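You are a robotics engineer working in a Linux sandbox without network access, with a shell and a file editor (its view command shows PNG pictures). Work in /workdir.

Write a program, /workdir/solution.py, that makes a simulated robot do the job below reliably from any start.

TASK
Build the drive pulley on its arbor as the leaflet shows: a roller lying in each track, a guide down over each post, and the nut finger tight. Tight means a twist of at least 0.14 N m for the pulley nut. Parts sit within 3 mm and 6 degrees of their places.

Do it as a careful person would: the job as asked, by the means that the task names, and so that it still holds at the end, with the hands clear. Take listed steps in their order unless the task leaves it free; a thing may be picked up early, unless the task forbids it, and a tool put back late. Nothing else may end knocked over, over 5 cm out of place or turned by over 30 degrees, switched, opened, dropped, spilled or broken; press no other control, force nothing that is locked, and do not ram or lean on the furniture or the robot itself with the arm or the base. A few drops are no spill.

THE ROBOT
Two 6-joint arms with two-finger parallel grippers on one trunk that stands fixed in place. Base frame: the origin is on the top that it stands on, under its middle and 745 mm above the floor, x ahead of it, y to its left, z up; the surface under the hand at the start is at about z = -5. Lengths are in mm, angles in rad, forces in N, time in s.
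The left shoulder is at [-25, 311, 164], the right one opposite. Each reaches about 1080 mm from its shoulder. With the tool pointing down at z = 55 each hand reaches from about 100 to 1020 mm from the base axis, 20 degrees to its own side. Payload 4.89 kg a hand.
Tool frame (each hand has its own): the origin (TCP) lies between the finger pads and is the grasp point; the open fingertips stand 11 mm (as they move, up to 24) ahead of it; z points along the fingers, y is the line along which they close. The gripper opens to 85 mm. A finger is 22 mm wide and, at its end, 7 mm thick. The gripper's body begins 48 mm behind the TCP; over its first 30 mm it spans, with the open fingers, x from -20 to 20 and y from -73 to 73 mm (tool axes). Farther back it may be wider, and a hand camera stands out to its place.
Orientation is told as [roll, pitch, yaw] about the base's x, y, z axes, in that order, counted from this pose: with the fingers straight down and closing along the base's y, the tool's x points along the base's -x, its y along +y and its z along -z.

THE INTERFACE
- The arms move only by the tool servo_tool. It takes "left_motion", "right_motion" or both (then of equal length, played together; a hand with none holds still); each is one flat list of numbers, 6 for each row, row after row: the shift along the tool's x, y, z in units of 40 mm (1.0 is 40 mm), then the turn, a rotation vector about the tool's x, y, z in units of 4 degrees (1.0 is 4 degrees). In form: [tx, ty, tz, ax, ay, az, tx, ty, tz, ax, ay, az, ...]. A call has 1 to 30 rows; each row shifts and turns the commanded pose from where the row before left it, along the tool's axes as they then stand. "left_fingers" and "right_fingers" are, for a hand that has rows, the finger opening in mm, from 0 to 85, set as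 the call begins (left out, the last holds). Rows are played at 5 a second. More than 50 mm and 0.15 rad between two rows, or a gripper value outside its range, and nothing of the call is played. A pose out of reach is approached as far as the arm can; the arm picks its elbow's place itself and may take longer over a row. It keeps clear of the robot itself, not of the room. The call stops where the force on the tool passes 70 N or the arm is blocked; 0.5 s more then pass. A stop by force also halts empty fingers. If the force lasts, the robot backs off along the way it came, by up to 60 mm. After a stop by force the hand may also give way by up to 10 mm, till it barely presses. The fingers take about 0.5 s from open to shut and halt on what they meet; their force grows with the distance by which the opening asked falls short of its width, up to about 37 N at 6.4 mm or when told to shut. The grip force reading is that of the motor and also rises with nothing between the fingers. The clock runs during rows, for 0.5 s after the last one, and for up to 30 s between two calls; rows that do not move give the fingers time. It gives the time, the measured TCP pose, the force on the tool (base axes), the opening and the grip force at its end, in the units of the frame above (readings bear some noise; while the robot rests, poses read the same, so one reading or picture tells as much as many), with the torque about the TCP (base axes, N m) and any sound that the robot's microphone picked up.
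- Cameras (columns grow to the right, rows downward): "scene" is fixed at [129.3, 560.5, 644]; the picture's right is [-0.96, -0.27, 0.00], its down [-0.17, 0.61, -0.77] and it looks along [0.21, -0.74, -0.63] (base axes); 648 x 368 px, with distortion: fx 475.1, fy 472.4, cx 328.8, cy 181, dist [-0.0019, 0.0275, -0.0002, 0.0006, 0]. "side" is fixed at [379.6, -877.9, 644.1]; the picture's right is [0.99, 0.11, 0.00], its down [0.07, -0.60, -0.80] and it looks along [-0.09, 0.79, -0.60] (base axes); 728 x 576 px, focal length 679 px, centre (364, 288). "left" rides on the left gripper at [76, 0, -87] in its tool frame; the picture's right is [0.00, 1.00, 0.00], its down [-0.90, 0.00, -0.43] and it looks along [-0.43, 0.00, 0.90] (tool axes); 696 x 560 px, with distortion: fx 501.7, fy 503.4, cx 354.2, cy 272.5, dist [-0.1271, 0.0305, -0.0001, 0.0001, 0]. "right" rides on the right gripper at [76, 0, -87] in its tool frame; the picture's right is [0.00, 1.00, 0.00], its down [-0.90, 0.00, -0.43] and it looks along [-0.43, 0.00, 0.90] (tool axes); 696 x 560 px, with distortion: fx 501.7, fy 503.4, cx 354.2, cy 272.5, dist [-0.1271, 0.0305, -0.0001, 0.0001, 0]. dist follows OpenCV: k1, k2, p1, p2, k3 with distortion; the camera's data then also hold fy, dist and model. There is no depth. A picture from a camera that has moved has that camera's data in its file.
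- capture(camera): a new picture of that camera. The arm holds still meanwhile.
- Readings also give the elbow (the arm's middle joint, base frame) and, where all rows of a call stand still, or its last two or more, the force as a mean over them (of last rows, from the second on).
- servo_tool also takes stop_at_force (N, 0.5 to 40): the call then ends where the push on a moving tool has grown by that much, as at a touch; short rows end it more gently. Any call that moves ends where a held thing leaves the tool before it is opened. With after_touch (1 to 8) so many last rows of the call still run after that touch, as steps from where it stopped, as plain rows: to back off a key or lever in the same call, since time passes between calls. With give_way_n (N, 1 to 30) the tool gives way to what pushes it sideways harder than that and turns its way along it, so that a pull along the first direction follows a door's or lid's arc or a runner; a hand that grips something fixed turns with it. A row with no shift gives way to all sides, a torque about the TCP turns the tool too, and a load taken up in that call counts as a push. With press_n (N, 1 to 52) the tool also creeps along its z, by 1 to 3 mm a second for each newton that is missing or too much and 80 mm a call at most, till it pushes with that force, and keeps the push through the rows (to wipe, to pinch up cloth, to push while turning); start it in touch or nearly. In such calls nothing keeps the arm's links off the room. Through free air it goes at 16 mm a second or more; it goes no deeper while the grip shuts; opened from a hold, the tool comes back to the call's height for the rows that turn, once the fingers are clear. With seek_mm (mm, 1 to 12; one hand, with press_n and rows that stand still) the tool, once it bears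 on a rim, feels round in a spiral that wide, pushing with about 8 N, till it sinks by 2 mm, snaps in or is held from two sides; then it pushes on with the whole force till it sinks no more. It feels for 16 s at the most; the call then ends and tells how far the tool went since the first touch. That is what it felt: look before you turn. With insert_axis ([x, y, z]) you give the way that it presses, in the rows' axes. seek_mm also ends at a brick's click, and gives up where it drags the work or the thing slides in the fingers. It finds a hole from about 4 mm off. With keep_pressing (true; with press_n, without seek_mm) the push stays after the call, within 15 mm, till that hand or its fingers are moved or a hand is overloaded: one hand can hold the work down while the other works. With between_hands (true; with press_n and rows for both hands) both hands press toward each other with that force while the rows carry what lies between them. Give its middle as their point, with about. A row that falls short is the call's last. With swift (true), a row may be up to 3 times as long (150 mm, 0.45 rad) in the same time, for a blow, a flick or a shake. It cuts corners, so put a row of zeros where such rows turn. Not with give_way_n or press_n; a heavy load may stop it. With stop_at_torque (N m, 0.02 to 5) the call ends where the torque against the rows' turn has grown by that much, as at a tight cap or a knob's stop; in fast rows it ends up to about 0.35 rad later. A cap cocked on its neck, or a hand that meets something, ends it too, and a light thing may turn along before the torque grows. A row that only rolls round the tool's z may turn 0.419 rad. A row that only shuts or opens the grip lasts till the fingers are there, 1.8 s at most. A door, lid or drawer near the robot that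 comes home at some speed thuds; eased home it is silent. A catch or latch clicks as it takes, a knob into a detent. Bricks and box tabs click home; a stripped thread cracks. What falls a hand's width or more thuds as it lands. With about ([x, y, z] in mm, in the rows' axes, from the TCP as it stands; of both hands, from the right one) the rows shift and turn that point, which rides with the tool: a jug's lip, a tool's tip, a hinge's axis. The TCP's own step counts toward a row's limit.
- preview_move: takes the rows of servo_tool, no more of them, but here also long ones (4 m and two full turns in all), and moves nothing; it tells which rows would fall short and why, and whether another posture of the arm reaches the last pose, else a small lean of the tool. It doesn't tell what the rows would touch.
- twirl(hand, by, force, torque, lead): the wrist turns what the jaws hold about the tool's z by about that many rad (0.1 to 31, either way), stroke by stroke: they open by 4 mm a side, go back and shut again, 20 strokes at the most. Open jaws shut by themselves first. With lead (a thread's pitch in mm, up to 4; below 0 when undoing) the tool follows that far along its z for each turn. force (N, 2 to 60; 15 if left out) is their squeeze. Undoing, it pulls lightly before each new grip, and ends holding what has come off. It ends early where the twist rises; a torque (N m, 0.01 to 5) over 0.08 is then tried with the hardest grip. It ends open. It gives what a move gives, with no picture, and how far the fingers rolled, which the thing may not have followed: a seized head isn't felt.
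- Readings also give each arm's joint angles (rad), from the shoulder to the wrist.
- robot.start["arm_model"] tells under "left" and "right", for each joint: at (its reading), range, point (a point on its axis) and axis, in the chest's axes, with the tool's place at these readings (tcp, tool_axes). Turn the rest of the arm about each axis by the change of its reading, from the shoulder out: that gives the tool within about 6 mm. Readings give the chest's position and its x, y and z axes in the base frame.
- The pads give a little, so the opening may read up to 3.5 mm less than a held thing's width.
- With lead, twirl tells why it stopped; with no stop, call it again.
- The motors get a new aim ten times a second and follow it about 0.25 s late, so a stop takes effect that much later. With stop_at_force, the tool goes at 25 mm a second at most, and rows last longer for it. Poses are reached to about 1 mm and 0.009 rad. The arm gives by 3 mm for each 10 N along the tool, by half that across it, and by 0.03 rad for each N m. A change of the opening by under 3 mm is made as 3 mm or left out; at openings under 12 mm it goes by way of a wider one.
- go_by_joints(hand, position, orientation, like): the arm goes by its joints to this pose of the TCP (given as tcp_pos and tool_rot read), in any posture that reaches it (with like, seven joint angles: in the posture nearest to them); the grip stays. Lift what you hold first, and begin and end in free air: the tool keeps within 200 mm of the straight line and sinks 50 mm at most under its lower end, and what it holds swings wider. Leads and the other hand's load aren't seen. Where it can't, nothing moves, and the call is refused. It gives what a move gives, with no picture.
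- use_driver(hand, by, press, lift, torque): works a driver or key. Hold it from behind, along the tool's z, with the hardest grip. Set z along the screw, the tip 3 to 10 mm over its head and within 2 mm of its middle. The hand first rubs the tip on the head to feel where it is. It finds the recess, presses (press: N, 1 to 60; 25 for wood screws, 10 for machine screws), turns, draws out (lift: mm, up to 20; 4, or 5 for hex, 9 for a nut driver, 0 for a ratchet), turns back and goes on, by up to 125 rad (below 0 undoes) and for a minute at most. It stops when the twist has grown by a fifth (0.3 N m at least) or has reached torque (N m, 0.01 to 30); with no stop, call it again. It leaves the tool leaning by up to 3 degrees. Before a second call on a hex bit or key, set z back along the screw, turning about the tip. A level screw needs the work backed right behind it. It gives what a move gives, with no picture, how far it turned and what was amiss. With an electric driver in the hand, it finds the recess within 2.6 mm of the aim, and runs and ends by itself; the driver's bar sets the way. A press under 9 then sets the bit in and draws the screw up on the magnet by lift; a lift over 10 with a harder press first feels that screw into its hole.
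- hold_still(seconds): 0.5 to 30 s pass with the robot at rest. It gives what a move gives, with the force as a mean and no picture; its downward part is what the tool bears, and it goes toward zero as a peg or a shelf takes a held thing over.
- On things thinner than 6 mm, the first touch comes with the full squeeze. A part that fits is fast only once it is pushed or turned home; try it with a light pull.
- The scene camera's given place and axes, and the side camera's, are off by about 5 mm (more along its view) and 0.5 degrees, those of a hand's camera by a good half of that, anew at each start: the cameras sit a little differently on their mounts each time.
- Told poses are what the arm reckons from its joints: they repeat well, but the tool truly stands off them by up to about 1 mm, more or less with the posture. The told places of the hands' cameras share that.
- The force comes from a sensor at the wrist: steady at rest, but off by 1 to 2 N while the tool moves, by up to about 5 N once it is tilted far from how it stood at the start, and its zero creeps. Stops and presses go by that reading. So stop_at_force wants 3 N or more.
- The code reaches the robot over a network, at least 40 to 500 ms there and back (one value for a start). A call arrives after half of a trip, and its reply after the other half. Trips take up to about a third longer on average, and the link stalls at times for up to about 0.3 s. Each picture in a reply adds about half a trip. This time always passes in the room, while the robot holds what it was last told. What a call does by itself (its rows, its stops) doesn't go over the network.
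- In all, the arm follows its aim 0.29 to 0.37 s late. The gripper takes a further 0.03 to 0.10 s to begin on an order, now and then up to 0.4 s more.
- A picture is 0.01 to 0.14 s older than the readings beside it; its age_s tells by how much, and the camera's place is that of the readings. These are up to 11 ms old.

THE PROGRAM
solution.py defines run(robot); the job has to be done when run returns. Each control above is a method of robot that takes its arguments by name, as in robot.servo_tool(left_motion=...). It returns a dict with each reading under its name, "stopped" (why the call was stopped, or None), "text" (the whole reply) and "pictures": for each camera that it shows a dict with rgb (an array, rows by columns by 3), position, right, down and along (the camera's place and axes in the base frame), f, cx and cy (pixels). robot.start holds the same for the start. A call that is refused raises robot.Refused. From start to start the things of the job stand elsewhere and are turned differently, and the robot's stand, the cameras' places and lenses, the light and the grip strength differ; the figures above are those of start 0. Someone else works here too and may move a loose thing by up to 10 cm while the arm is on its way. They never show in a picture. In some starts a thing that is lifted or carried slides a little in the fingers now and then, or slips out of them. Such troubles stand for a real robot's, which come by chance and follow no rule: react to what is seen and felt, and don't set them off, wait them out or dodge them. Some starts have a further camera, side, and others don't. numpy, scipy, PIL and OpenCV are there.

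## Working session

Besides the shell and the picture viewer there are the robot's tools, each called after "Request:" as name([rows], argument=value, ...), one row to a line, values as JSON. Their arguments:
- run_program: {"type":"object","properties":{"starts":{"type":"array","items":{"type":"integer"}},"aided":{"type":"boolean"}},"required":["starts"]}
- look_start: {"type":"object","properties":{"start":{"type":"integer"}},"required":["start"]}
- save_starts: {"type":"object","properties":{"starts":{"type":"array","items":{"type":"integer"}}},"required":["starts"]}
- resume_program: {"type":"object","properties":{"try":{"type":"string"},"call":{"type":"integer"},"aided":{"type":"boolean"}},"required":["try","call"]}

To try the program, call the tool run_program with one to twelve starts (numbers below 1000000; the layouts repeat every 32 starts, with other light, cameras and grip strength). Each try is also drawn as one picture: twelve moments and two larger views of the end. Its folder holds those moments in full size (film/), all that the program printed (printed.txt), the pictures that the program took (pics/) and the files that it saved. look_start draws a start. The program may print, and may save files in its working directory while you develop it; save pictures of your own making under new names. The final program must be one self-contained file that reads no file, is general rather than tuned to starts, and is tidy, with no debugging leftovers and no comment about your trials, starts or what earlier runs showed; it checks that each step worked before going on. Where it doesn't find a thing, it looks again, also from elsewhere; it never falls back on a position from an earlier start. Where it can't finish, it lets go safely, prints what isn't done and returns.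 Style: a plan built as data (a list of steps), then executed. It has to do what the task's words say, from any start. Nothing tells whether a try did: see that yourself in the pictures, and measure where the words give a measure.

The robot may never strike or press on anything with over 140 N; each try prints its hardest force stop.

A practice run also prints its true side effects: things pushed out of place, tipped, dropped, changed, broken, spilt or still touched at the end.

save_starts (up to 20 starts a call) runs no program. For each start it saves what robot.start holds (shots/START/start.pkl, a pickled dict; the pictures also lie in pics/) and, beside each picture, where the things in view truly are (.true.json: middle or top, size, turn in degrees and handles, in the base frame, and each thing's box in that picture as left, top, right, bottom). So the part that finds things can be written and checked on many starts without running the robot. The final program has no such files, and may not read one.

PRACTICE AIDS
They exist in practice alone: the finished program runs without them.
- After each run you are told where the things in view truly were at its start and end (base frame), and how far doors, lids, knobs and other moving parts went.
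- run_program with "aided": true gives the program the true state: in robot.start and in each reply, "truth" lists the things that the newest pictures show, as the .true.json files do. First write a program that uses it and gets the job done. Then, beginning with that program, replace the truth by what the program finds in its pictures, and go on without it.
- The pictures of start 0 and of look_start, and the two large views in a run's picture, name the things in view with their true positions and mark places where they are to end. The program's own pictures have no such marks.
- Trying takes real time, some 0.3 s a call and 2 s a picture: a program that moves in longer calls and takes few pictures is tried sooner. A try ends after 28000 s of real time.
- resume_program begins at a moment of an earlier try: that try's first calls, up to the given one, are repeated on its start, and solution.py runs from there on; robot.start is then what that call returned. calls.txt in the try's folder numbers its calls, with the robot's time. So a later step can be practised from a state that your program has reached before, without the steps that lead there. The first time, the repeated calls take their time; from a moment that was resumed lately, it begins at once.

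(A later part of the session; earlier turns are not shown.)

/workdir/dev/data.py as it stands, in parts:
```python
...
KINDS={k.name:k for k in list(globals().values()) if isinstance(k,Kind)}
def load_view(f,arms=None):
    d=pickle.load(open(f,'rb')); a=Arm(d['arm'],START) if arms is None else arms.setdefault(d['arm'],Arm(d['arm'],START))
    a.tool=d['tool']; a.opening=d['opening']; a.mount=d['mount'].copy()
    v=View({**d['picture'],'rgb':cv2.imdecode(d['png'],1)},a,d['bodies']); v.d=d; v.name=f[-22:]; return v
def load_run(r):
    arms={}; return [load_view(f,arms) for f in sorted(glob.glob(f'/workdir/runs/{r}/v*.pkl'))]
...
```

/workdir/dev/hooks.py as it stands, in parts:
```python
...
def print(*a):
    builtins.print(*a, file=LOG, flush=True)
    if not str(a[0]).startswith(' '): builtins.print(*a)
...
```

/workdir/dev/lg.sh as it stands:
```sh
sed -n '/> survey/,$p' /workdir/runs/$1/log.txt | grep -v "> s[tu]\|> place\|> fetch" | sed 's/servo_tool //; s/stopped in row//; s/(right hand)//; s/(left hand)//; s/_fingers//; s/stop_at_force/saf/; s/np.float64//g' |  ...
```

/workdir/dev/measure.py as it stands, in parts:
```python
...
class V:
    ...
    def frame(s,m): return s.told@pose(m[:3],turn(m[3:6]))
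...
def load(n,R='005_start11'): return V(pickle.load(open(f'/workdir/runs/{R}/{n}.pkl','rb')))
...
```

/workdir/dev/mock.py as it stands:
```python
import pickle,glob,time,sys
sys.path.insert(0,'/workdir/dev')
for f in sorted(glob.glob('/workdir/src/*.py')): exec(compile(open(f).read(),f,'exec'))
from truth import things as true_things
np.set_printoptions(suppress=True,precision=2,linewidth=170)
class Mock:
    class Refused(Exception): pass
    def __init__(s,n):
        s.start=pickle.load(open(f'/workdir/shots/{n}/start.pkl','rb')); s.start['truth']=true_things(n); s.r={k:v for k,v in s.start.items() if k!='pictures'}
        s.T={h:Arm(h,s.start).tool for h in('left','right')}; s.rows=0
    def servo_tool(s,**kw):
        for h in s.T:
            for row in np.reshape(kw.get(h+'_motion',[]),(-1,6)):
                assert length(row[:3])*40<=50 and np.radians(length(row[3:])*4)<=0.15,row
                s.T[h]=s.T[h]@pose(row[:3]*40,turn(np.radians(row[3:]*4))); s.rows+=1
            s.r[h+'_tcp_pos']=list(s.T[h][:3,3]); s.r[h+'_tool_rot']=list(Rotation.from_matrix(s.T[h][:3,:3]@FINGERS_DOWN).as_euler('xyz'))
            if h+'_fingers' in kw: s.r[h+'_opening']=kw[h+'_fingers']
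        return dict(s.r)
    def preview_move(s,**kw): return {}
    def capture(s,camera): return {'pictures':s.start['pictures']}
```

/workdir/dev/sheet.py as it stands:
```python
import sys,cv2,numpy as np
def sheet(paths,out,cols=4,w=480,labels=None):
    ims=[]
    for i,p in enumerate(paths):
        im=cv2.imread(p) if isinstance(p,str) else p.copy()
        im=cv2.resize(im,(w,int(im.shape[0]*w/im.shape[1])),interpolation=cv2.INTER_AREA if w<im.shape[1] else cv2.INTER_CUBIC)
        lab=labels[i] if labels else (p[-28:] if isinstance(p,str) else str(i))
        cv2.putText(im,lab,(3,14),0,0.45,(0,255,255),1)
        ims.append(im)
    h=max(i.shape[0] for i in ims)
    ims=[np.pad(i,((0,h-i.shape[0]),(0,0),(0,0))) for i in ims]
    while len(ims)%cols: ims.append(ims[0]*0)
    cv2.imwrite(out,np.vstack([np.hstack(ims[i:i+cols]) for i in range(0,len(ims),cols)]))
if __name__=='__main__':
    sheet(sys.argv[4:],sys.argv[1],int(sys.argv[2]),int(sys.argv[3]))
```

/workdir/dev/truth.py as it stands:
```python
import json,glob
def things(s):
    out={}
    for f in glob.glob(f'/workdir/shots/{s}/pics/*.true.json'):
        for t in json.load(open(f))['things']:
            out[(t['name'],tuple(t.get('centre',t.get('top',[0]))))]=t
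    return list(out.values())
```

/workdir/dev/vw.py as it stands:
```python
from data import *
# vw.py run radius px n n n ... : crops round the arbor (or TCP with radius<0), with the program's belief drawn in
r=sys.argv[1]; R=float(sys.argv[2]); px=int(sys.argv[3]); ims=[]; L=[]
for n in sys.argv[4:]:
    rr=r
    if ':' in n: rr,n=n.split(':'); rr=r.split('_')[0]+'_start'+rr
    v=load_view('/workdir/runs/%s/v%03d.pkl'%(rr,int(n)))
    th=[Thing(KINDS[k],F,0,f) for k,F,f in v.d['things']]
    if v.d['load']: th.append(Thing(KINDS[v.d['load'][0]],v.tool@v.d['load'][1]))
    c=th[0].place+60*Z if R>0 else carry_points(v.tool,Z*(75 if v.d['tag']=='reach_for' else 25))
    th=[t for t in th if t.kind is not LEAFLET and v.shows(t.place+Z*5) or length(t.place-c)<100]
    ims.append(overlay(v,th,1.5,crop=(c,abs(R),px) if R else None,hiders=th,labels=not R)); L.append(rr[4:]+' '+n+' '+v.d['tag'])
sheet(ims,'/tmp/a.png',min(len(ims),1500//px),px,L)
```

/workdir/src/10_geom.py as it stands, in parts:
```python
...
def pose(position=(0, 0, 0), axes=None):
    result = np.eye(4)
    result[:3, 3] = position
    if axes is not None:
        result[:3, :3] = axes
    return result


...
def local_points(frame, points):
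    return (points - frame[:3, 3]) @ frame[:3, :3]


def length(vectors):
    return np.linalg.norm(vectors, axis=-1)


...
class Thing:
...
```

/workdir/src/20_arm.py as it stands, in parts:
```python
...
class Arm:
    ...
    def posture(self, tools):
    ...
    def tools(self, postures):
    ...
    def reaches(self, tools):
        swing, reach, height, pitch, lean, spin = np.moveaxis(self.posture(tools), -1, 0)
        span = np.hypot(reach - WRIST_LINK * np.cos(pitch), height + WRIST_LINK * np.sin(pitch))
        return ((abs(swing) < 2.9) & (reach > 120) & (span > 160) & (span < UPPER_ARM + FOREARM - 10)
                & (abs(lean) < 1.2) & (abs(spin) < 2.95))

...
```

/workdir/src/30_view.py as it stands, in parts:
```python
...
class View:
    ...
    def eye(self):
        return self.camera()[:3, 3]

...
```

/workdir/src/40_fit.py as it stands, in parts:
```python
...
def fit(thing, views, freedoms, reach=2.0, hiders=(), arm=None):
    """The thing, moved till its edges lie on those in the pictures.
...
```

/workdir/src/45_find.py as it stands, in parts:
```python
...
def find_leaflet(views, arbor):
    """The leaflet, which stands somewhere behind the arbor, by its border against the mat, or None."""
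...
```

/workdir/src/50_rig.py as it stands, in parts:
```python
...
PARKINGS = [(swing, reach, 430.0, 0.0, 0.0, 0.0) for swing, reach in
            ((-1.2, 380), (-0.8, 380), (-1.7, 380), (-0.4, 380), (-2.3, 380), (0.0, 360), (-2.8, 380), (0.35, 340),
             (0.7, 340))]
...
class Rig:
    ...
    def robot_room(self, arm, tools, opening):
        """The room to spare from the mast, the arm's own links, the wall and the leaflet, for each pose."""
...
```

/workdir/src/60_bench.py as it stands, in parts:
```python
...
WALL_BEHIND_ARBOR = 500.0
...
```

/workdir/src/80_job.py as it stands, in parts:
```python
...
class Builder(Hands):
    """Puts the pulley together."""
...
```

View /tmp/a.png

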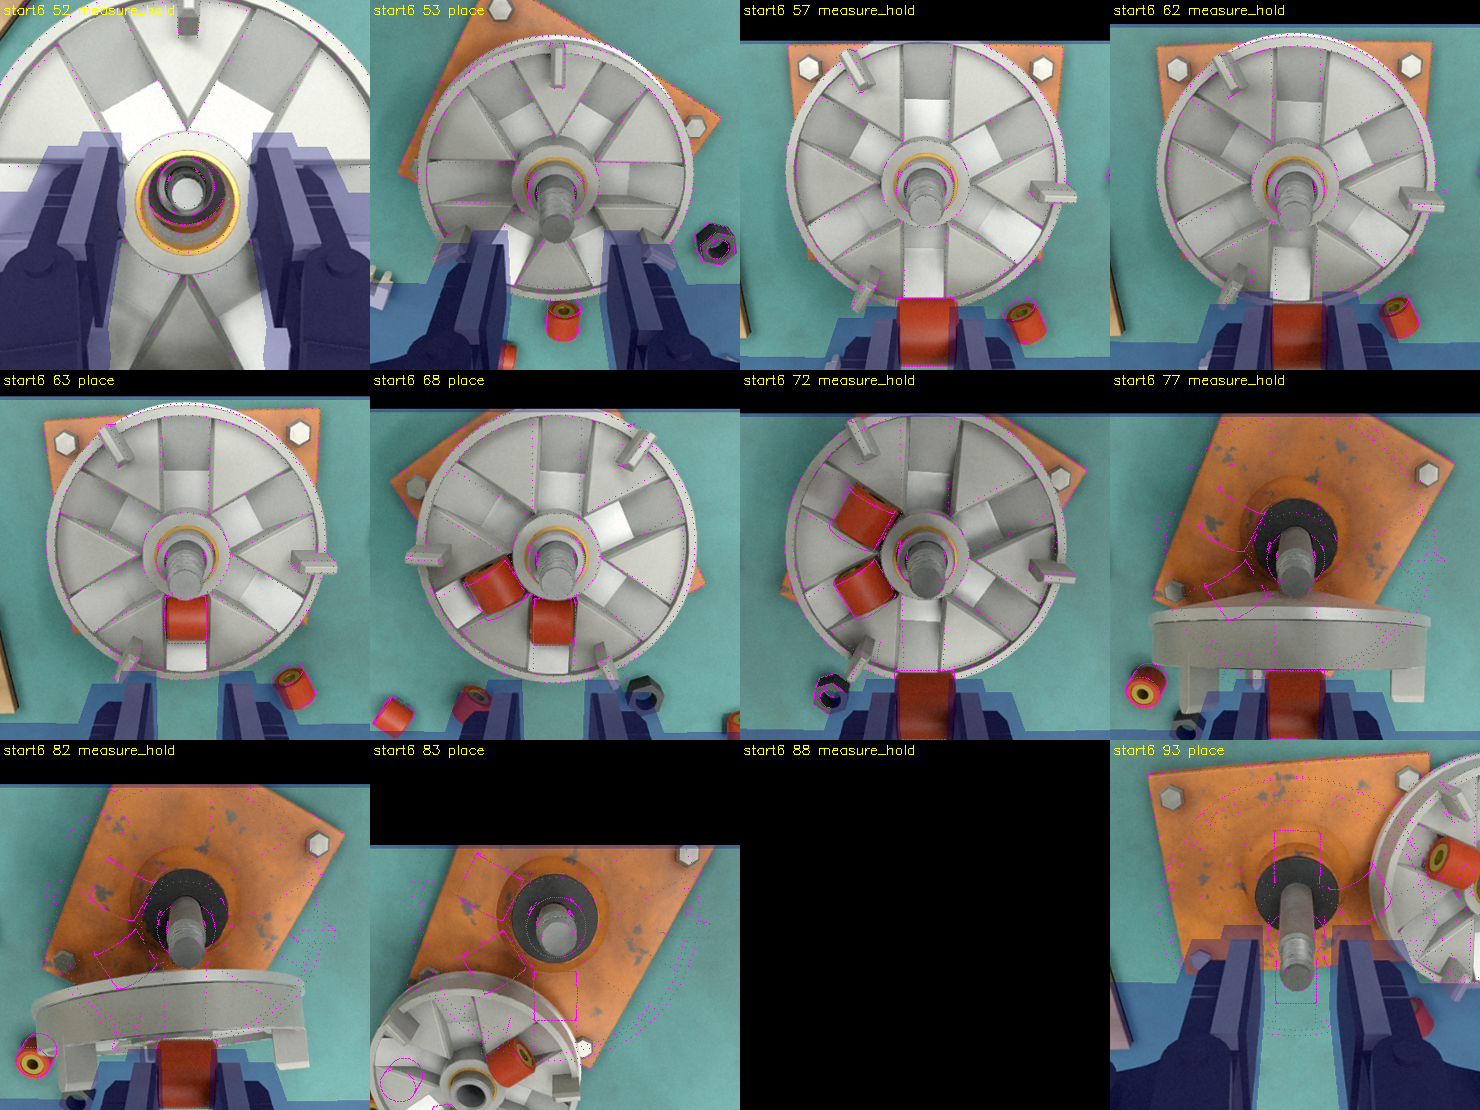

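```bash
cd /workdir/dev && cat > slides.py <<'E'
from data import *
# how the held thing truly sits in the tool, against the belief
for r in sys.argv[1:]:
  for rr in sorted(glob.glob('/workdir/runs/'+r)):
    print(rr[-11:]); 
    for f in sorted(glob.glob(rr+'/v*.pkl')):
        d=pickle.load(open(f,'rb'))
        if not d['load'] or not d['truth']: continue
        b=(d['tool']@d['load'][1])[:3,3]
        ts=[t for t in d['truth'] if t['name']==d['load'][0]]
        if not ts: continue
        t=min(ts,key=lambda t:length(np.array(t['centre'])-b))
        p=local_points(d['tool'],np.array(t['centre']))
        if d['tag']=='take': p0=p;t0=t
        elif length(p-p0)>0.9 or abs(t['tilt']-t0['tilt'])>1.5: print('  ',f[-8:-4],t['name'],'slid',p-p0,'tilt',t0['tilt'],t['tilt'])
E
python slides.py '022*' '023*'; python - <<'E'
import sys; sys.path.insert(0,'/workdir/dev')
from truth import things
import collections
for s in range(32): print(s,sum(1 for t in things(s)),end='; ')
print(collections.Counter(t['name'] for s in range(32) for t in things(s)))
E
python vw.py 023_start0 -40 300 27 28 29 30 4:44 4:45 4:46 4:47 4:26 4:27
```

```text
/022_start2
   v026 black spacer ring slid [ 0.   -0.74 -0.8 ] tilt 0 0
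   v041 roller weight slid [-0.93  0.47 -0.61] tilt 0 30
   v046 roller weight slid [ 0.97  0.06 -0.02] tilt 0 7
   v056 roller weight slid [ 0.73 -0.49  0.29] tilt 0 1
   v064 roller weight slid [-0.33 -0.35  0.45] tilt 0 2
   v069 roller weight slid [-0.34  1.06  0.48] tilt 17 31
   v079 nylon guide slid [0.59 1.62 0.1 ] tilt 0 0
   v089 nylon guide slid [ 0.57 -0.51 -1.  ] tilt 0 0
   v094 pulley washer slid [ 1.03  0.05 -0.1 ] tilt 0 0
/023_start0
   v025 black spacer ring slid [ 0.61 -1.29  0.7 ] tilt 0 0
/023_start3
   v035 pulley half slid [-0.63 -0.75 -0.04] tilt 0 0
   v040 roller weight slid [0.34 0.24 0.03] tilt 0 3
   v045 roller weight slid [0.85 0.31 2.38] tilt 0 2
   v055 roller weight slid [ 0.03  0.97 -0.04] tilt 0 33
   v061 roller weight slid [0.06 0.53 0.23] tilt 0 7
/023_start4
   v031 black spacer ring slid [-0.99  0.05 -0.5 ] tilt 0 0
   v036 steel bush slid [-1.7  -0.32  0.2 ] tilt 1 1
/023_start5
   v026 black spacer ring slid [ 0.29 -0.9   0.09] tilt 0 1
   v042 roller weight slid [-0.27 -1.13 -0.  ] tilt 0 4
   v046 roller weight slid [-0.46 -0.21 -0.38] tilt 6 22
   v051 roller weight slid [-0.26  0.39  0.32] tilt 0 10
   v052 roller weight slid [-0.65  0.26 -0.17] tilt 0 10
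   v056 roller weight slid [ 0.24  0.94 -0.37] tilt 1 10
   v057 roller weight slid [-0.94  0.28  1.04] tilt 1 6
   v061 roller weight slid [ 0.48  0.8  -0.09] tilt 11 12
   v066 roller weight slid [-0.19  0.39  0.22] tilt 23 8
   v075 roller weight slid [-0.26 -0.54  0.16] tilt 0 4
   v085 roller weight slid [ 0.51 -0.34 -0.12] tilt 0 2
/023_start6
   v031 black spacer ring slid [ 0.62 -0.77 -1.  ] tilt 0 0
   v036 steel bush slid [0.02 0.5  2.4 ] tilt 0 0
   v052 pulley half slid [ 0.1  -0.26 -1.01] tilt 0 0
   v057 roller weight slid [0.14 0.24 0.38] tilt 0 15
   v058 roller weight slid [0.64 0.13 0.28] tilt 0 15
   v062 roller weight slid [ 0.15 -0.18  0.21] tilt 68 70
   v067 roller weight slid [-0.22 -0.43 -0.18] tilt 0 15
   v073 roller weight slid [ 0.29 -0.29  0.23] tilt 0 2
   v077 roller weight slid [0.04 0.23 0.21] tilt 0 3
   v078 roller weight slid [-0.05 -0.24  0.49] tilt 0 3
   v082 roller weight slid [-0.35  0.03 -0.09] tilt 16 19
   v088 roller weight slid [-0.04  0.01 -0.74] tilt 90 116
   v092 roller weight slid [-0.01 -0.35  0.38] tilt 128 119
   v106 roller weight slid [-0.42 -0.3   0.46] tilt 180 178
   v120 nylon guide slid [-0.3  -0.29 -0.8 ] tilt 0 0
   v125 nylon guide slid [ 0.06 -1.19 -0.2 ] tilt 0 0
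   v135 pulley washer slid [ 0.52 -0.33 -0.7 ] tilt 0 0
   v144 pulley nut slid [ 0.28  0.6  -2.1 ] tilt 0 0
/023_start7
0 16; 1 15; 2 16; 3 16; 4 16; 5 16; 6 16; 7 16; 8 16; 9 16; 10 16; 11 16; 12 16; 13 16; 14 16; 15 16; 16 16; 17 16; 18 16; 19 16; 20 16; 21 16; 22 16; 23 16; 24 16; 25 16; 26 16; 27 16; 28 16; 29 16; 30 16; 31 16; Counter({'roller weight': 191, 'nylon guide': 96, 'black spacer ring': 32, 'steel bush': 32, 'pulley half': 32, 'ramp plate': 32, 'pulley washer': 32, 'pulley nut': 32, 'leaflet': 29, 'ring board': 3})
```

View /tmp/a.png

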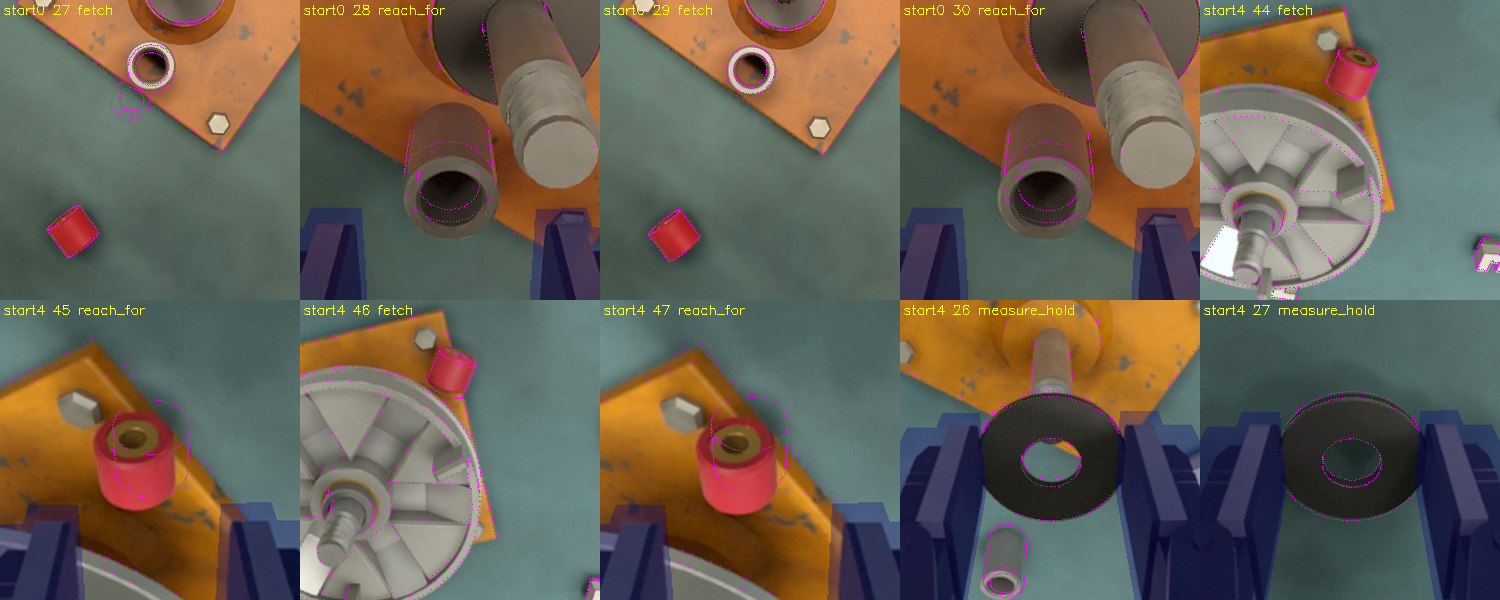

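```bash
cd /workdir && sh dev/lg.sh 023_start4 400 | sed "s/'insert_axis': [^]]*\]//" | sed -n '/#8[6-9] /,/#103 /p' | grep -v view | cut -c1-260; echo; sh dev/lg.sh 023_start3 230 | sed -n '/#219 /,/#228 /p'; cat runs/023_start7/log.txt | cut -c1-150; cd dev; python vw.py 023_start7 0 500 3 4 5
```

```text
  #86 right 3 {'right': 31.0} [466.6, -151.8, 32.3] F [-0.3, -0.3, 0.7] o 37.9 t 148.1  
  #88 right 3  [466.6, -151.8, 62.5] F [0.3, 0.2, -0.6] o 37.9 t 149.9  
 > take cpu 0.0
  #90 right 15  [384.9, -52.8, 125.9] F [0.2, 0.7, 0.3] o 37.9 t 154.1  
 > measure_hold cpu 0.0 [-0.41  0.23  0.  ] [ 0.   0.  -0.5]
 > measure_stack cpu 0.0 arbor [1.1  0.62 0.  ] -0.2
  #92 right 1  [385.9, -52.9, 123.7] F [0.2, 0.2, 0.5] o 37.9 t 155.4  
  #93 right 30 {'saf': 5.0} [385.5, -52.0, 84.9] F [-0.1, 0.5, 1.0] o 37.9 t 162.2  
  #94 right 30 {'saf': 5.0} [385.7, -52.2, 46.2] F [-0.5, 0.6, 0.8] o 37.9 t 169.1  
  #95 right 4 {'saf': 5.0} [385.8, -51.9, 45.2] F [0.0, 0.4, 1.0] o 37.9 t 170.7  4 : TOUCH 
  #96 right 3 {'press_n': 10, 'seek_mm': 3, } [385.5, -52.8, 44.8] F [0.8, 2.0, 0.7] o 37.9 t 176.3  3 : it sank and bears again, or is held from two sides {'the right tool went since the first touch': [-0.5, -0.8, 0.0]}
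  #97 right 3 {'saf': 5.0} [385.7, -52.4, 44.9] F [0.0, 0.9, 0.8] o 37.9 t 177.6  3 : TOUCH 
  #98 right 3 {'press_n': 10, 'seek_mm': 3, } [384.8, -52.1, 44.9] F [1.7, 0.5, 1.1] o 37.9 t 183.2  3 : it sank and bears again, or is held from two sides {'the right tool went since the first touch': [-0.8, 0.1, 0.0]}
  #99 right 3 {'saf': 5.0} [385.6, -51.7, 44.9] F [-0.4, 0.3, 1.0] o 37.9 t 184.5  3 : TOUCH 
  #100 right 3 {'press_n': 10, 'seek_mm': 3, } [385.5, -52.6, 44.9] F [0.4, 0.8, 1.1] o 37.9 t 190.0  3 : it sank and bears again, or is held from two sides {'the right tool went since the first touch': [-0.2, -1.0, 0.0]}
  #101 right 3 {'saf': 5.0} [385.8, -52.2, 45.0] F [-0.1, 0.7, 1.0] o 37.9 t 191.2  3 : TOUCH 
  #102 right 3 {'press_n': 10, 'seek_mm': 3, } [385.1, -52.5, 45.0] F [1.1, 1.8, 0.7] o 37.9 t 197.1  3 : it sank and bears again, or is held from two sides {'the right tool went since the first touch': [-0.8, -0.4, 0.0]}
 > lower cpu 0.0 off goal [-0.21 -0.1   1.98]
  #103 right 8  [384.8, -52.7, 126.2] F [0.2, 0.1, 0.0] o 37.9 t 199.5  

  #219 left 3 {'left': 20.1} [282.9, -135.6, 81.5] F [-2.0, 0.3, 0.1] o 19.9 t 457.9  
  #220 left 8  [283.2, -135.3, 152.0] F [0.9, -0.1, -0.5] o 19.9 t 460.3  
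  view 51 left place eye [ 212. -164.  241.]
 > mount cpu 4.5 roller weight ==============================
  #223 right 10  [462.4, -444.6, 352.5] F [0.0, -0.6, 0.0] o 85.1 t 465.8  
  #225 left 9 {'left': 85.0} [245.2, -269.1, 148.9] F [-0.7, 0.1, -0.4] o 85.1 t 467.8  7 : the arm was blocked (arm near the other arm) {'stops so far': 1}
! #225 v51 fetch:  7 : the arm was blocked (arm near the other arm); the commanded 
  #226 preview left hand would fall short row 2, 3, 4 (row 2: the arm would meet the other arm; short by 5.0 mm and 0.017 rad; no clear posture reaches the last pose from here)
  #228 left 7 {'left': 85.0} [223.4, -357.8, 147.6] F [-1.4, 1.1, -0.4] o 85.1 t 472.5  {'stops so far': 1}
  view 1 right find_arbor eye [ 489. -269.  398.]
  view 2 left find_arbor eye [451. 192. 471.]
  #3 servo_tool right 3  [565.2, -268.2, 400.2] F [0.3, -0.1, -1.4] o 85.2 t 1.8  
  #4 servo_tool left 1  [527.4, 191.5, 399.6] F [-1.1, -0.1, -0.4] o 85.2 t 2.7  
  #6 servo_tool right 11 {'right_fingers': 85.0} [347.2, -44.5, 354.1] F [1.0, -0.8, 0.8] o 85.2 t 5.7  
  view 3 right find_arbor eye [320. -61. 465.]
 > find_arbor cpu 0.5
  #9 servo_tool left 18  [322.3, 725.3, 351.2] F [0.8, -0.2, 0.0] o 85.2 t 10.7  
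  #11 servo_tool right 13 {'right_fingers': 85.0} [658.0, -227.3, 353.0] F [0.4, -0.4, 0.0] o 85.2 t 14.1  
  view 4 right find_surroundings eye [ 627. -228.  465.]
  #14 servo_tool right 19 {'right_fingers': 85.0} [577.1, 138.8, 353.9] F [0.3, -1.3, -1.6] o 85.2 t 18.9  
  view 5 right find_surroundings eye [593. 112. 465.]
 > find_surroundings cpu 0.7
! #15 v5 calibrate: the hand cameras could not be calibrated on the arbor
Could not calibrate the hand cameras: the hand cameras could not be calibrated on the arbor.
cpu 89 views 5 calls 15
```

View /tmp/a.png

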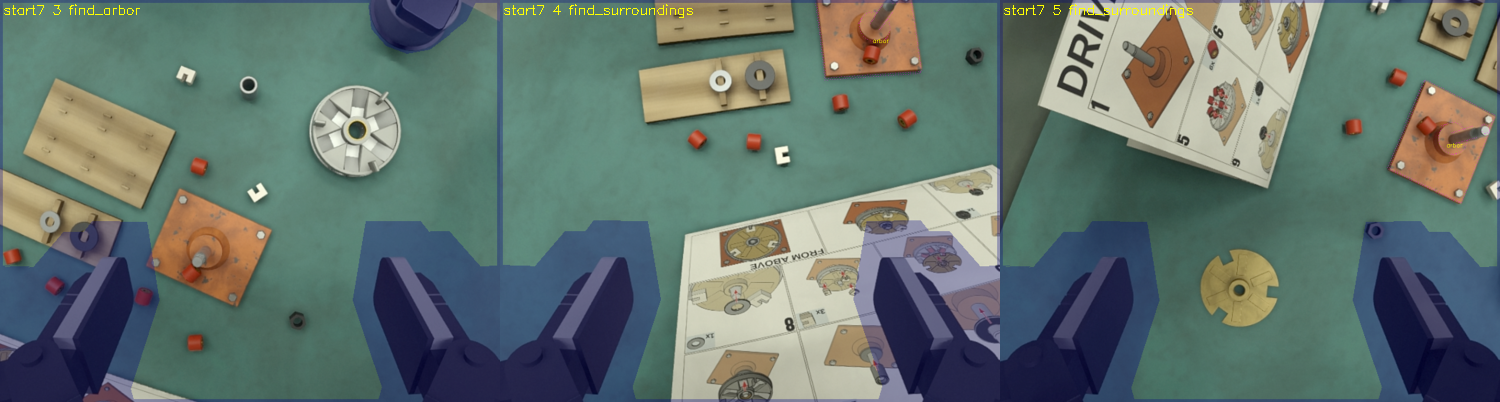

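```bash
cd /workdir/dev && cat > e4.py <<'E'
from data import *
vs=load_run('023_start7')
m=Mock(7); b=Builder(m)
b.things=[Thing(KINDS[k],F) for k,F,f in vs[-1].d['things']]
arbor=b.things[0]; print(arbor.frame)
b.wall = arbor.frame[:3, 0], arbor.frame[:3, 0] @ arbor.place + WALL_BEHIND_ARBOR
l=find_leaflet(vs[3:],arbor); print(l.frame); print([t for t in true_things(7) if t['name']=='leaflet'])
b.things.append(l); b.unseen_up_to=50
R,L=b.arms; R.tool=R.aim=vs[-1].tool; L.tool=L.aim=pose([322.3,725.3,351.2],L.tools(np.array(PARKINGS))[0][:3,:3])
print(L.tools(np.array(PARKINGS))[:,:3,3])
for a in b.arms: print(a.name,a.posture(a.tool),b.robot_room(a,a.tool[None],85),a.reaches(a.tool))
E
python e4.py
```

```text
[[  0.99  -0.1    0.   410.88]
 [  0.1    0.99   0.   -78.45]
 [  0.     0.     1.    -4.89]
 [  0.     0.     0.     1.  ]]
[[  0.97  -0.22   0.   724.43]
 [  0.22   0.97   0.   -94.09]
 [  0.     0.     1.    -4.89]
 [  0.     0.     0.     1.  ]]
[]
[[ 322.49  725.32  351.9 ]
 [ 420.77  598.94  351.9 ]
 [ 143.82  813.8   351.9 ]
 [ 462.09  444.26  351.9 ]
 [ -93.36  792.35  351.9 ]
 [ 419.9   285.7   351.9 ]
 [-253.26  673.25  351.9 ]
 [ 333.34  177.24  351.9 ]
 [ 233.62   98.18  351.9 ]]
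right [  0.78 788.34 408.01   0.13   0.43  -1.28] [-inf] False
left [ -1.2  379.85 429.3    0.    -0.    -0.  ] [116.26] True
```

```bash
cd /workdir/dev && cat > e4.py <<'E'
from data import *
out={}
for rr in ['022_start2']+['023_start%d'%k for k in (0,3,4,5,6)]:
    for f in sorted(glob.glob('/workdir/runs/'+rr+'/v*.pkl')):
        d=pickle.load(open(f,'rb'))
        if not d['load']: continue
        v=load_view(f); k=KINDS[d['load'][0]]
        if d['tag']=='take': L0=d['load'][1]
        t=Thing(k,v.tool@L0)
        fr=np.diag([3,0.5,3,0.001,0.001,0.05])@np.kron(np.eye(2),v.tool[:3,:3].T)
        g=fit(fit(t,[v],fr,3),[v],fr,1)
        p=local_points(v.tool,g.place)-L0[:3,3]
        if d['tag']=='take': p0=p
        else: out.setdefault(k.name,[]).append('%s:%d(%.1f %.1f|%.1f %.1f)'%(rr[-1],int(f[-7:-4]),p0[0],p0[2],p[0],p[2]))
for k in out: print(k,*out[k])
E
python e4.py; cd ..; for r in 022_start2 023_start0 023_start3 023_start4 023_start5; do echo $r; sh dev/lg.sh $r 500 | awk '/seek_mm/{n++} /> lower/{printf "%s seeks:%d ", substr($0,index($0,"[")), n; n=0} /> mount/{print $5,$6}' | tr '\n' ';' | tr -s ' '; echo; done
```

```text
black spacer ring 2:26(-0.1 0.0|-0.6 0.7) 0:25(-0.8 0.6|-0.4 0.8) 3:25(-0.6 0.7|-0.9 0.7) 4:26(-0.7 0.5|-0.8 0.6) 4:27(-0.7 0.5|-1.3 1.7) 4:31(-0.7 0.7|-0.5 1.1) 5:26(-0.1 0.3|0.2 0.6) 6:31(-0.6 0.6|-0.9 0.4)
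steel bush 2:31(-0.5 0.6|-0.8 1.3) 3:30(0.1 -0.5|0.0 -0.4) 4:36(0.2 -0.8|-0.3 -0.1) 5:31(-1.6 1.4|-0.8 0.7) 6:36(-0.3 0.8|-0.1 1.0) 6:37(-0.3 0.8|-1.1 3.2) 6:41(0.1 -0.7|0.1 -0.5)
pulley half 2:36(0.0 -0.4|0.2 -0.3) 3:35(0.6 0.1|0.4 -0.1) 4:41(0.6 0.1|0.6 0.3) 5:36(-0.1 -0.3|-0.2 -0.6) 6:52(0.4 0.1|0.8 -0.2)
roller weight 2:41(0.2 -0.8|2.3 -2.7) 2:46(0.2 -0.4|0.0 0.3) 2:51(0.0 -0.9|-1.0 1.0) 2:56(-0.4 0.4|-1.2 2.2) 2:64(-0.2 0.2|-0.6 0.7) 2:69(-0.8 0.7|-0.6 0.4) 3:40(0.2 -0.4|0.5 -0.8) 3:45(0.7 -1.2|0.4 1.8) 3:50(0.2 0.1|-1.0 2.5) 3:55(0.3 -1.3|-0.3 -0.1) 3:60(0.1 -0.4|-0.4 0.8) 3:61(0.1 -0.4|-0.4 1.0) 3:65(-0.7 0.5|-0.6 0.6) 5:41(-0.7 0.4|1.4 -2.8) 5:42(-0.7 0.4|-0.5 0.3) 5:46(-0.3 0.7|-0.3 0.4) 5:51(0.5 -0.5|0.6 -0.4) 5:52(0.5 -0.5|0.2 -0.0) 5:56(-0.3 0.7|-0.4 0.3) 5:57(-0.3 0.7|-1.3 1.6) 5:61(-0.7 0.6|-1.3 0.7) 5:62(-0.7 0.6|-0.3 0.2) 5:66(-0.2 0.4|1.3 -1.2) 5:75(0.5 -1.1|0.2 -0.1) 5:80(-0.5 0.6|-0.8 0.7) 5:85(-0.8 1.5|-1.0 1.4) 6:57(0.3 -0.9|0.6 -0.6) 6:58(0.3 -0.9|0.7 -0.5) 6:62(-0.4 0.5|2.5 -3.1) 6:67(0.0 -1.1|-1.1 -0.7) 6:72(-0.1 -0.6|-0.4 -0.6) 6:73(-0.1 -0.6|-0.1 -0.2) 6:77(-0.1 -0.1|2.2 -3.3) 6:78(-0.1 -0.1|-0.5 -0.3) 6:82(-0.0 -0.2|0.1 -0.7) 6:88(0.7 -0.6|-0.3 0.4) 6:92(0.1 -0.7|-0.3 -0.0) 6:99(0.2 -0.4|-0.9 1.0) 6:106(0.2 -0.2|0.1 -0.4)
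ramp plate 2:74(0.2 -0.4|0.1 -0.3) 6:111(0.0 -0.6|0.1 -0.6)
nylon guide 2:79(0.4 -0.3|-0.3 0.2) 2:84(1.4 -2.2|1.8 -1.8) 2:89(0.2 -0.2|0.4 -0.2) 6:116(0.4 -0.1|-0.1 0.5) 6:120(1.1 -2.3|1.3 -2.3) 6:125(0.4 -0.5|-0.1 -0.3) 6:130(0.2 -0.6|0.5 -1.6)
pulley washer 2:94(-0.4 0.3|-0.3 1.0) 6:135(-0.4 0.0|-0.1 -0.6)
pulley nut 2:99(0.2 -0.7|0.3 -0.5) 6:140(0.8 -1.3|0.8 -0.9) 6:144(0.3 -1.0|0.6 -3.5)
022_start2
[0.67 0.19 0.38] seeks:0 black spacer;[-0.05 0.1 -0.16] seeks:0 steel bush;[0.6 0.92 0.21] seeks:0 pulley half;[ 0.65 0.19 -1. ] seeks:0 roller weight;[ 0.14 0.34 -0.79] seeks:0 roller weight;[ 0.31 -0.33 -0.67] seeks:0 roller weight;[ 0.87 0.52 -0.65] seeks:0 roller weight;[ 0.45 0.39 -0.19] seeks:0 roller weight;[ 0.62 -0.84 -0.25] seeks:1 roller weight;[-0.09 0.34 0.01] seeks:0 ramp plate;[ 0.53 -0.04 -3.13] seeks:0 nylon guide;[ 0.41 -0.14 -3.13] seeks:0 nylon guide;[ 0.01 0.35 -2.63] seeks:0 nylon guide;[-0.06 0.18 1.22] seeks:0 pulley washer;[ 0.32 0.26 -1.59] seeks:0 pulley nut;
023_start0
[0.69 0.36 1.24] seeks:0 black spacer;
023_start3
[-0.13 0.2 1.25] seeks:0 black spacer;[ 0.15 -0.09 -0.66] seeks:0 steel bush;[0.21 0.48 0.82] seeks:0 pulley half;[ 0.22 0.05 -0.31] seeks:0 roller weight;[-2.88 -0.99 1.34] seeks:1 roller weight;[-1.82 0.43 0.7 ] seeks:2 roller weight;[-0.73 2.26 -0.19] seeks:2 roller weight;[-3.62 -1.36 3.02] seeks:4 [ 2.35 -0.77 -0.36] seeks:1 roller weight;
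023_start4
[-0.21 -0.1 1.98] seeks:4 [-0.28 0.62 1.45] seeks:1 black spacer;[ 0.22 -0.1 0.28] seeks:0 steel bush;[ 0.15 -0.15 1.47] seeks:0 pulley half;
023_start5
[ 0.16 -0.09 0.97] seeks:0 black spacer;[ 0.24 -0.06 -0.68] seeks:0 steel bush;[0.4 0.89 0.22] seeks:0 pulley half;[1.61 1.56 4.9 ] seeks:4 [-0.56 -1.16 -0.43] seeks:2 roller weight;[-1.63 -0.71 3.6 ] seeks:4 [-1.28 0.29 2.61] seeks:4 [-1.85 0.51 3.65] seeks:4 [ 1.01 0.9 -0.82] seeks:1 roller weight;[2.05 0.5 1.31] seeks:2 roller weight;[ 0.81 -1.51 1.21] seeks:1 roller weight;[2.1 1.74 1.24] seeks:3 roller weight;
```

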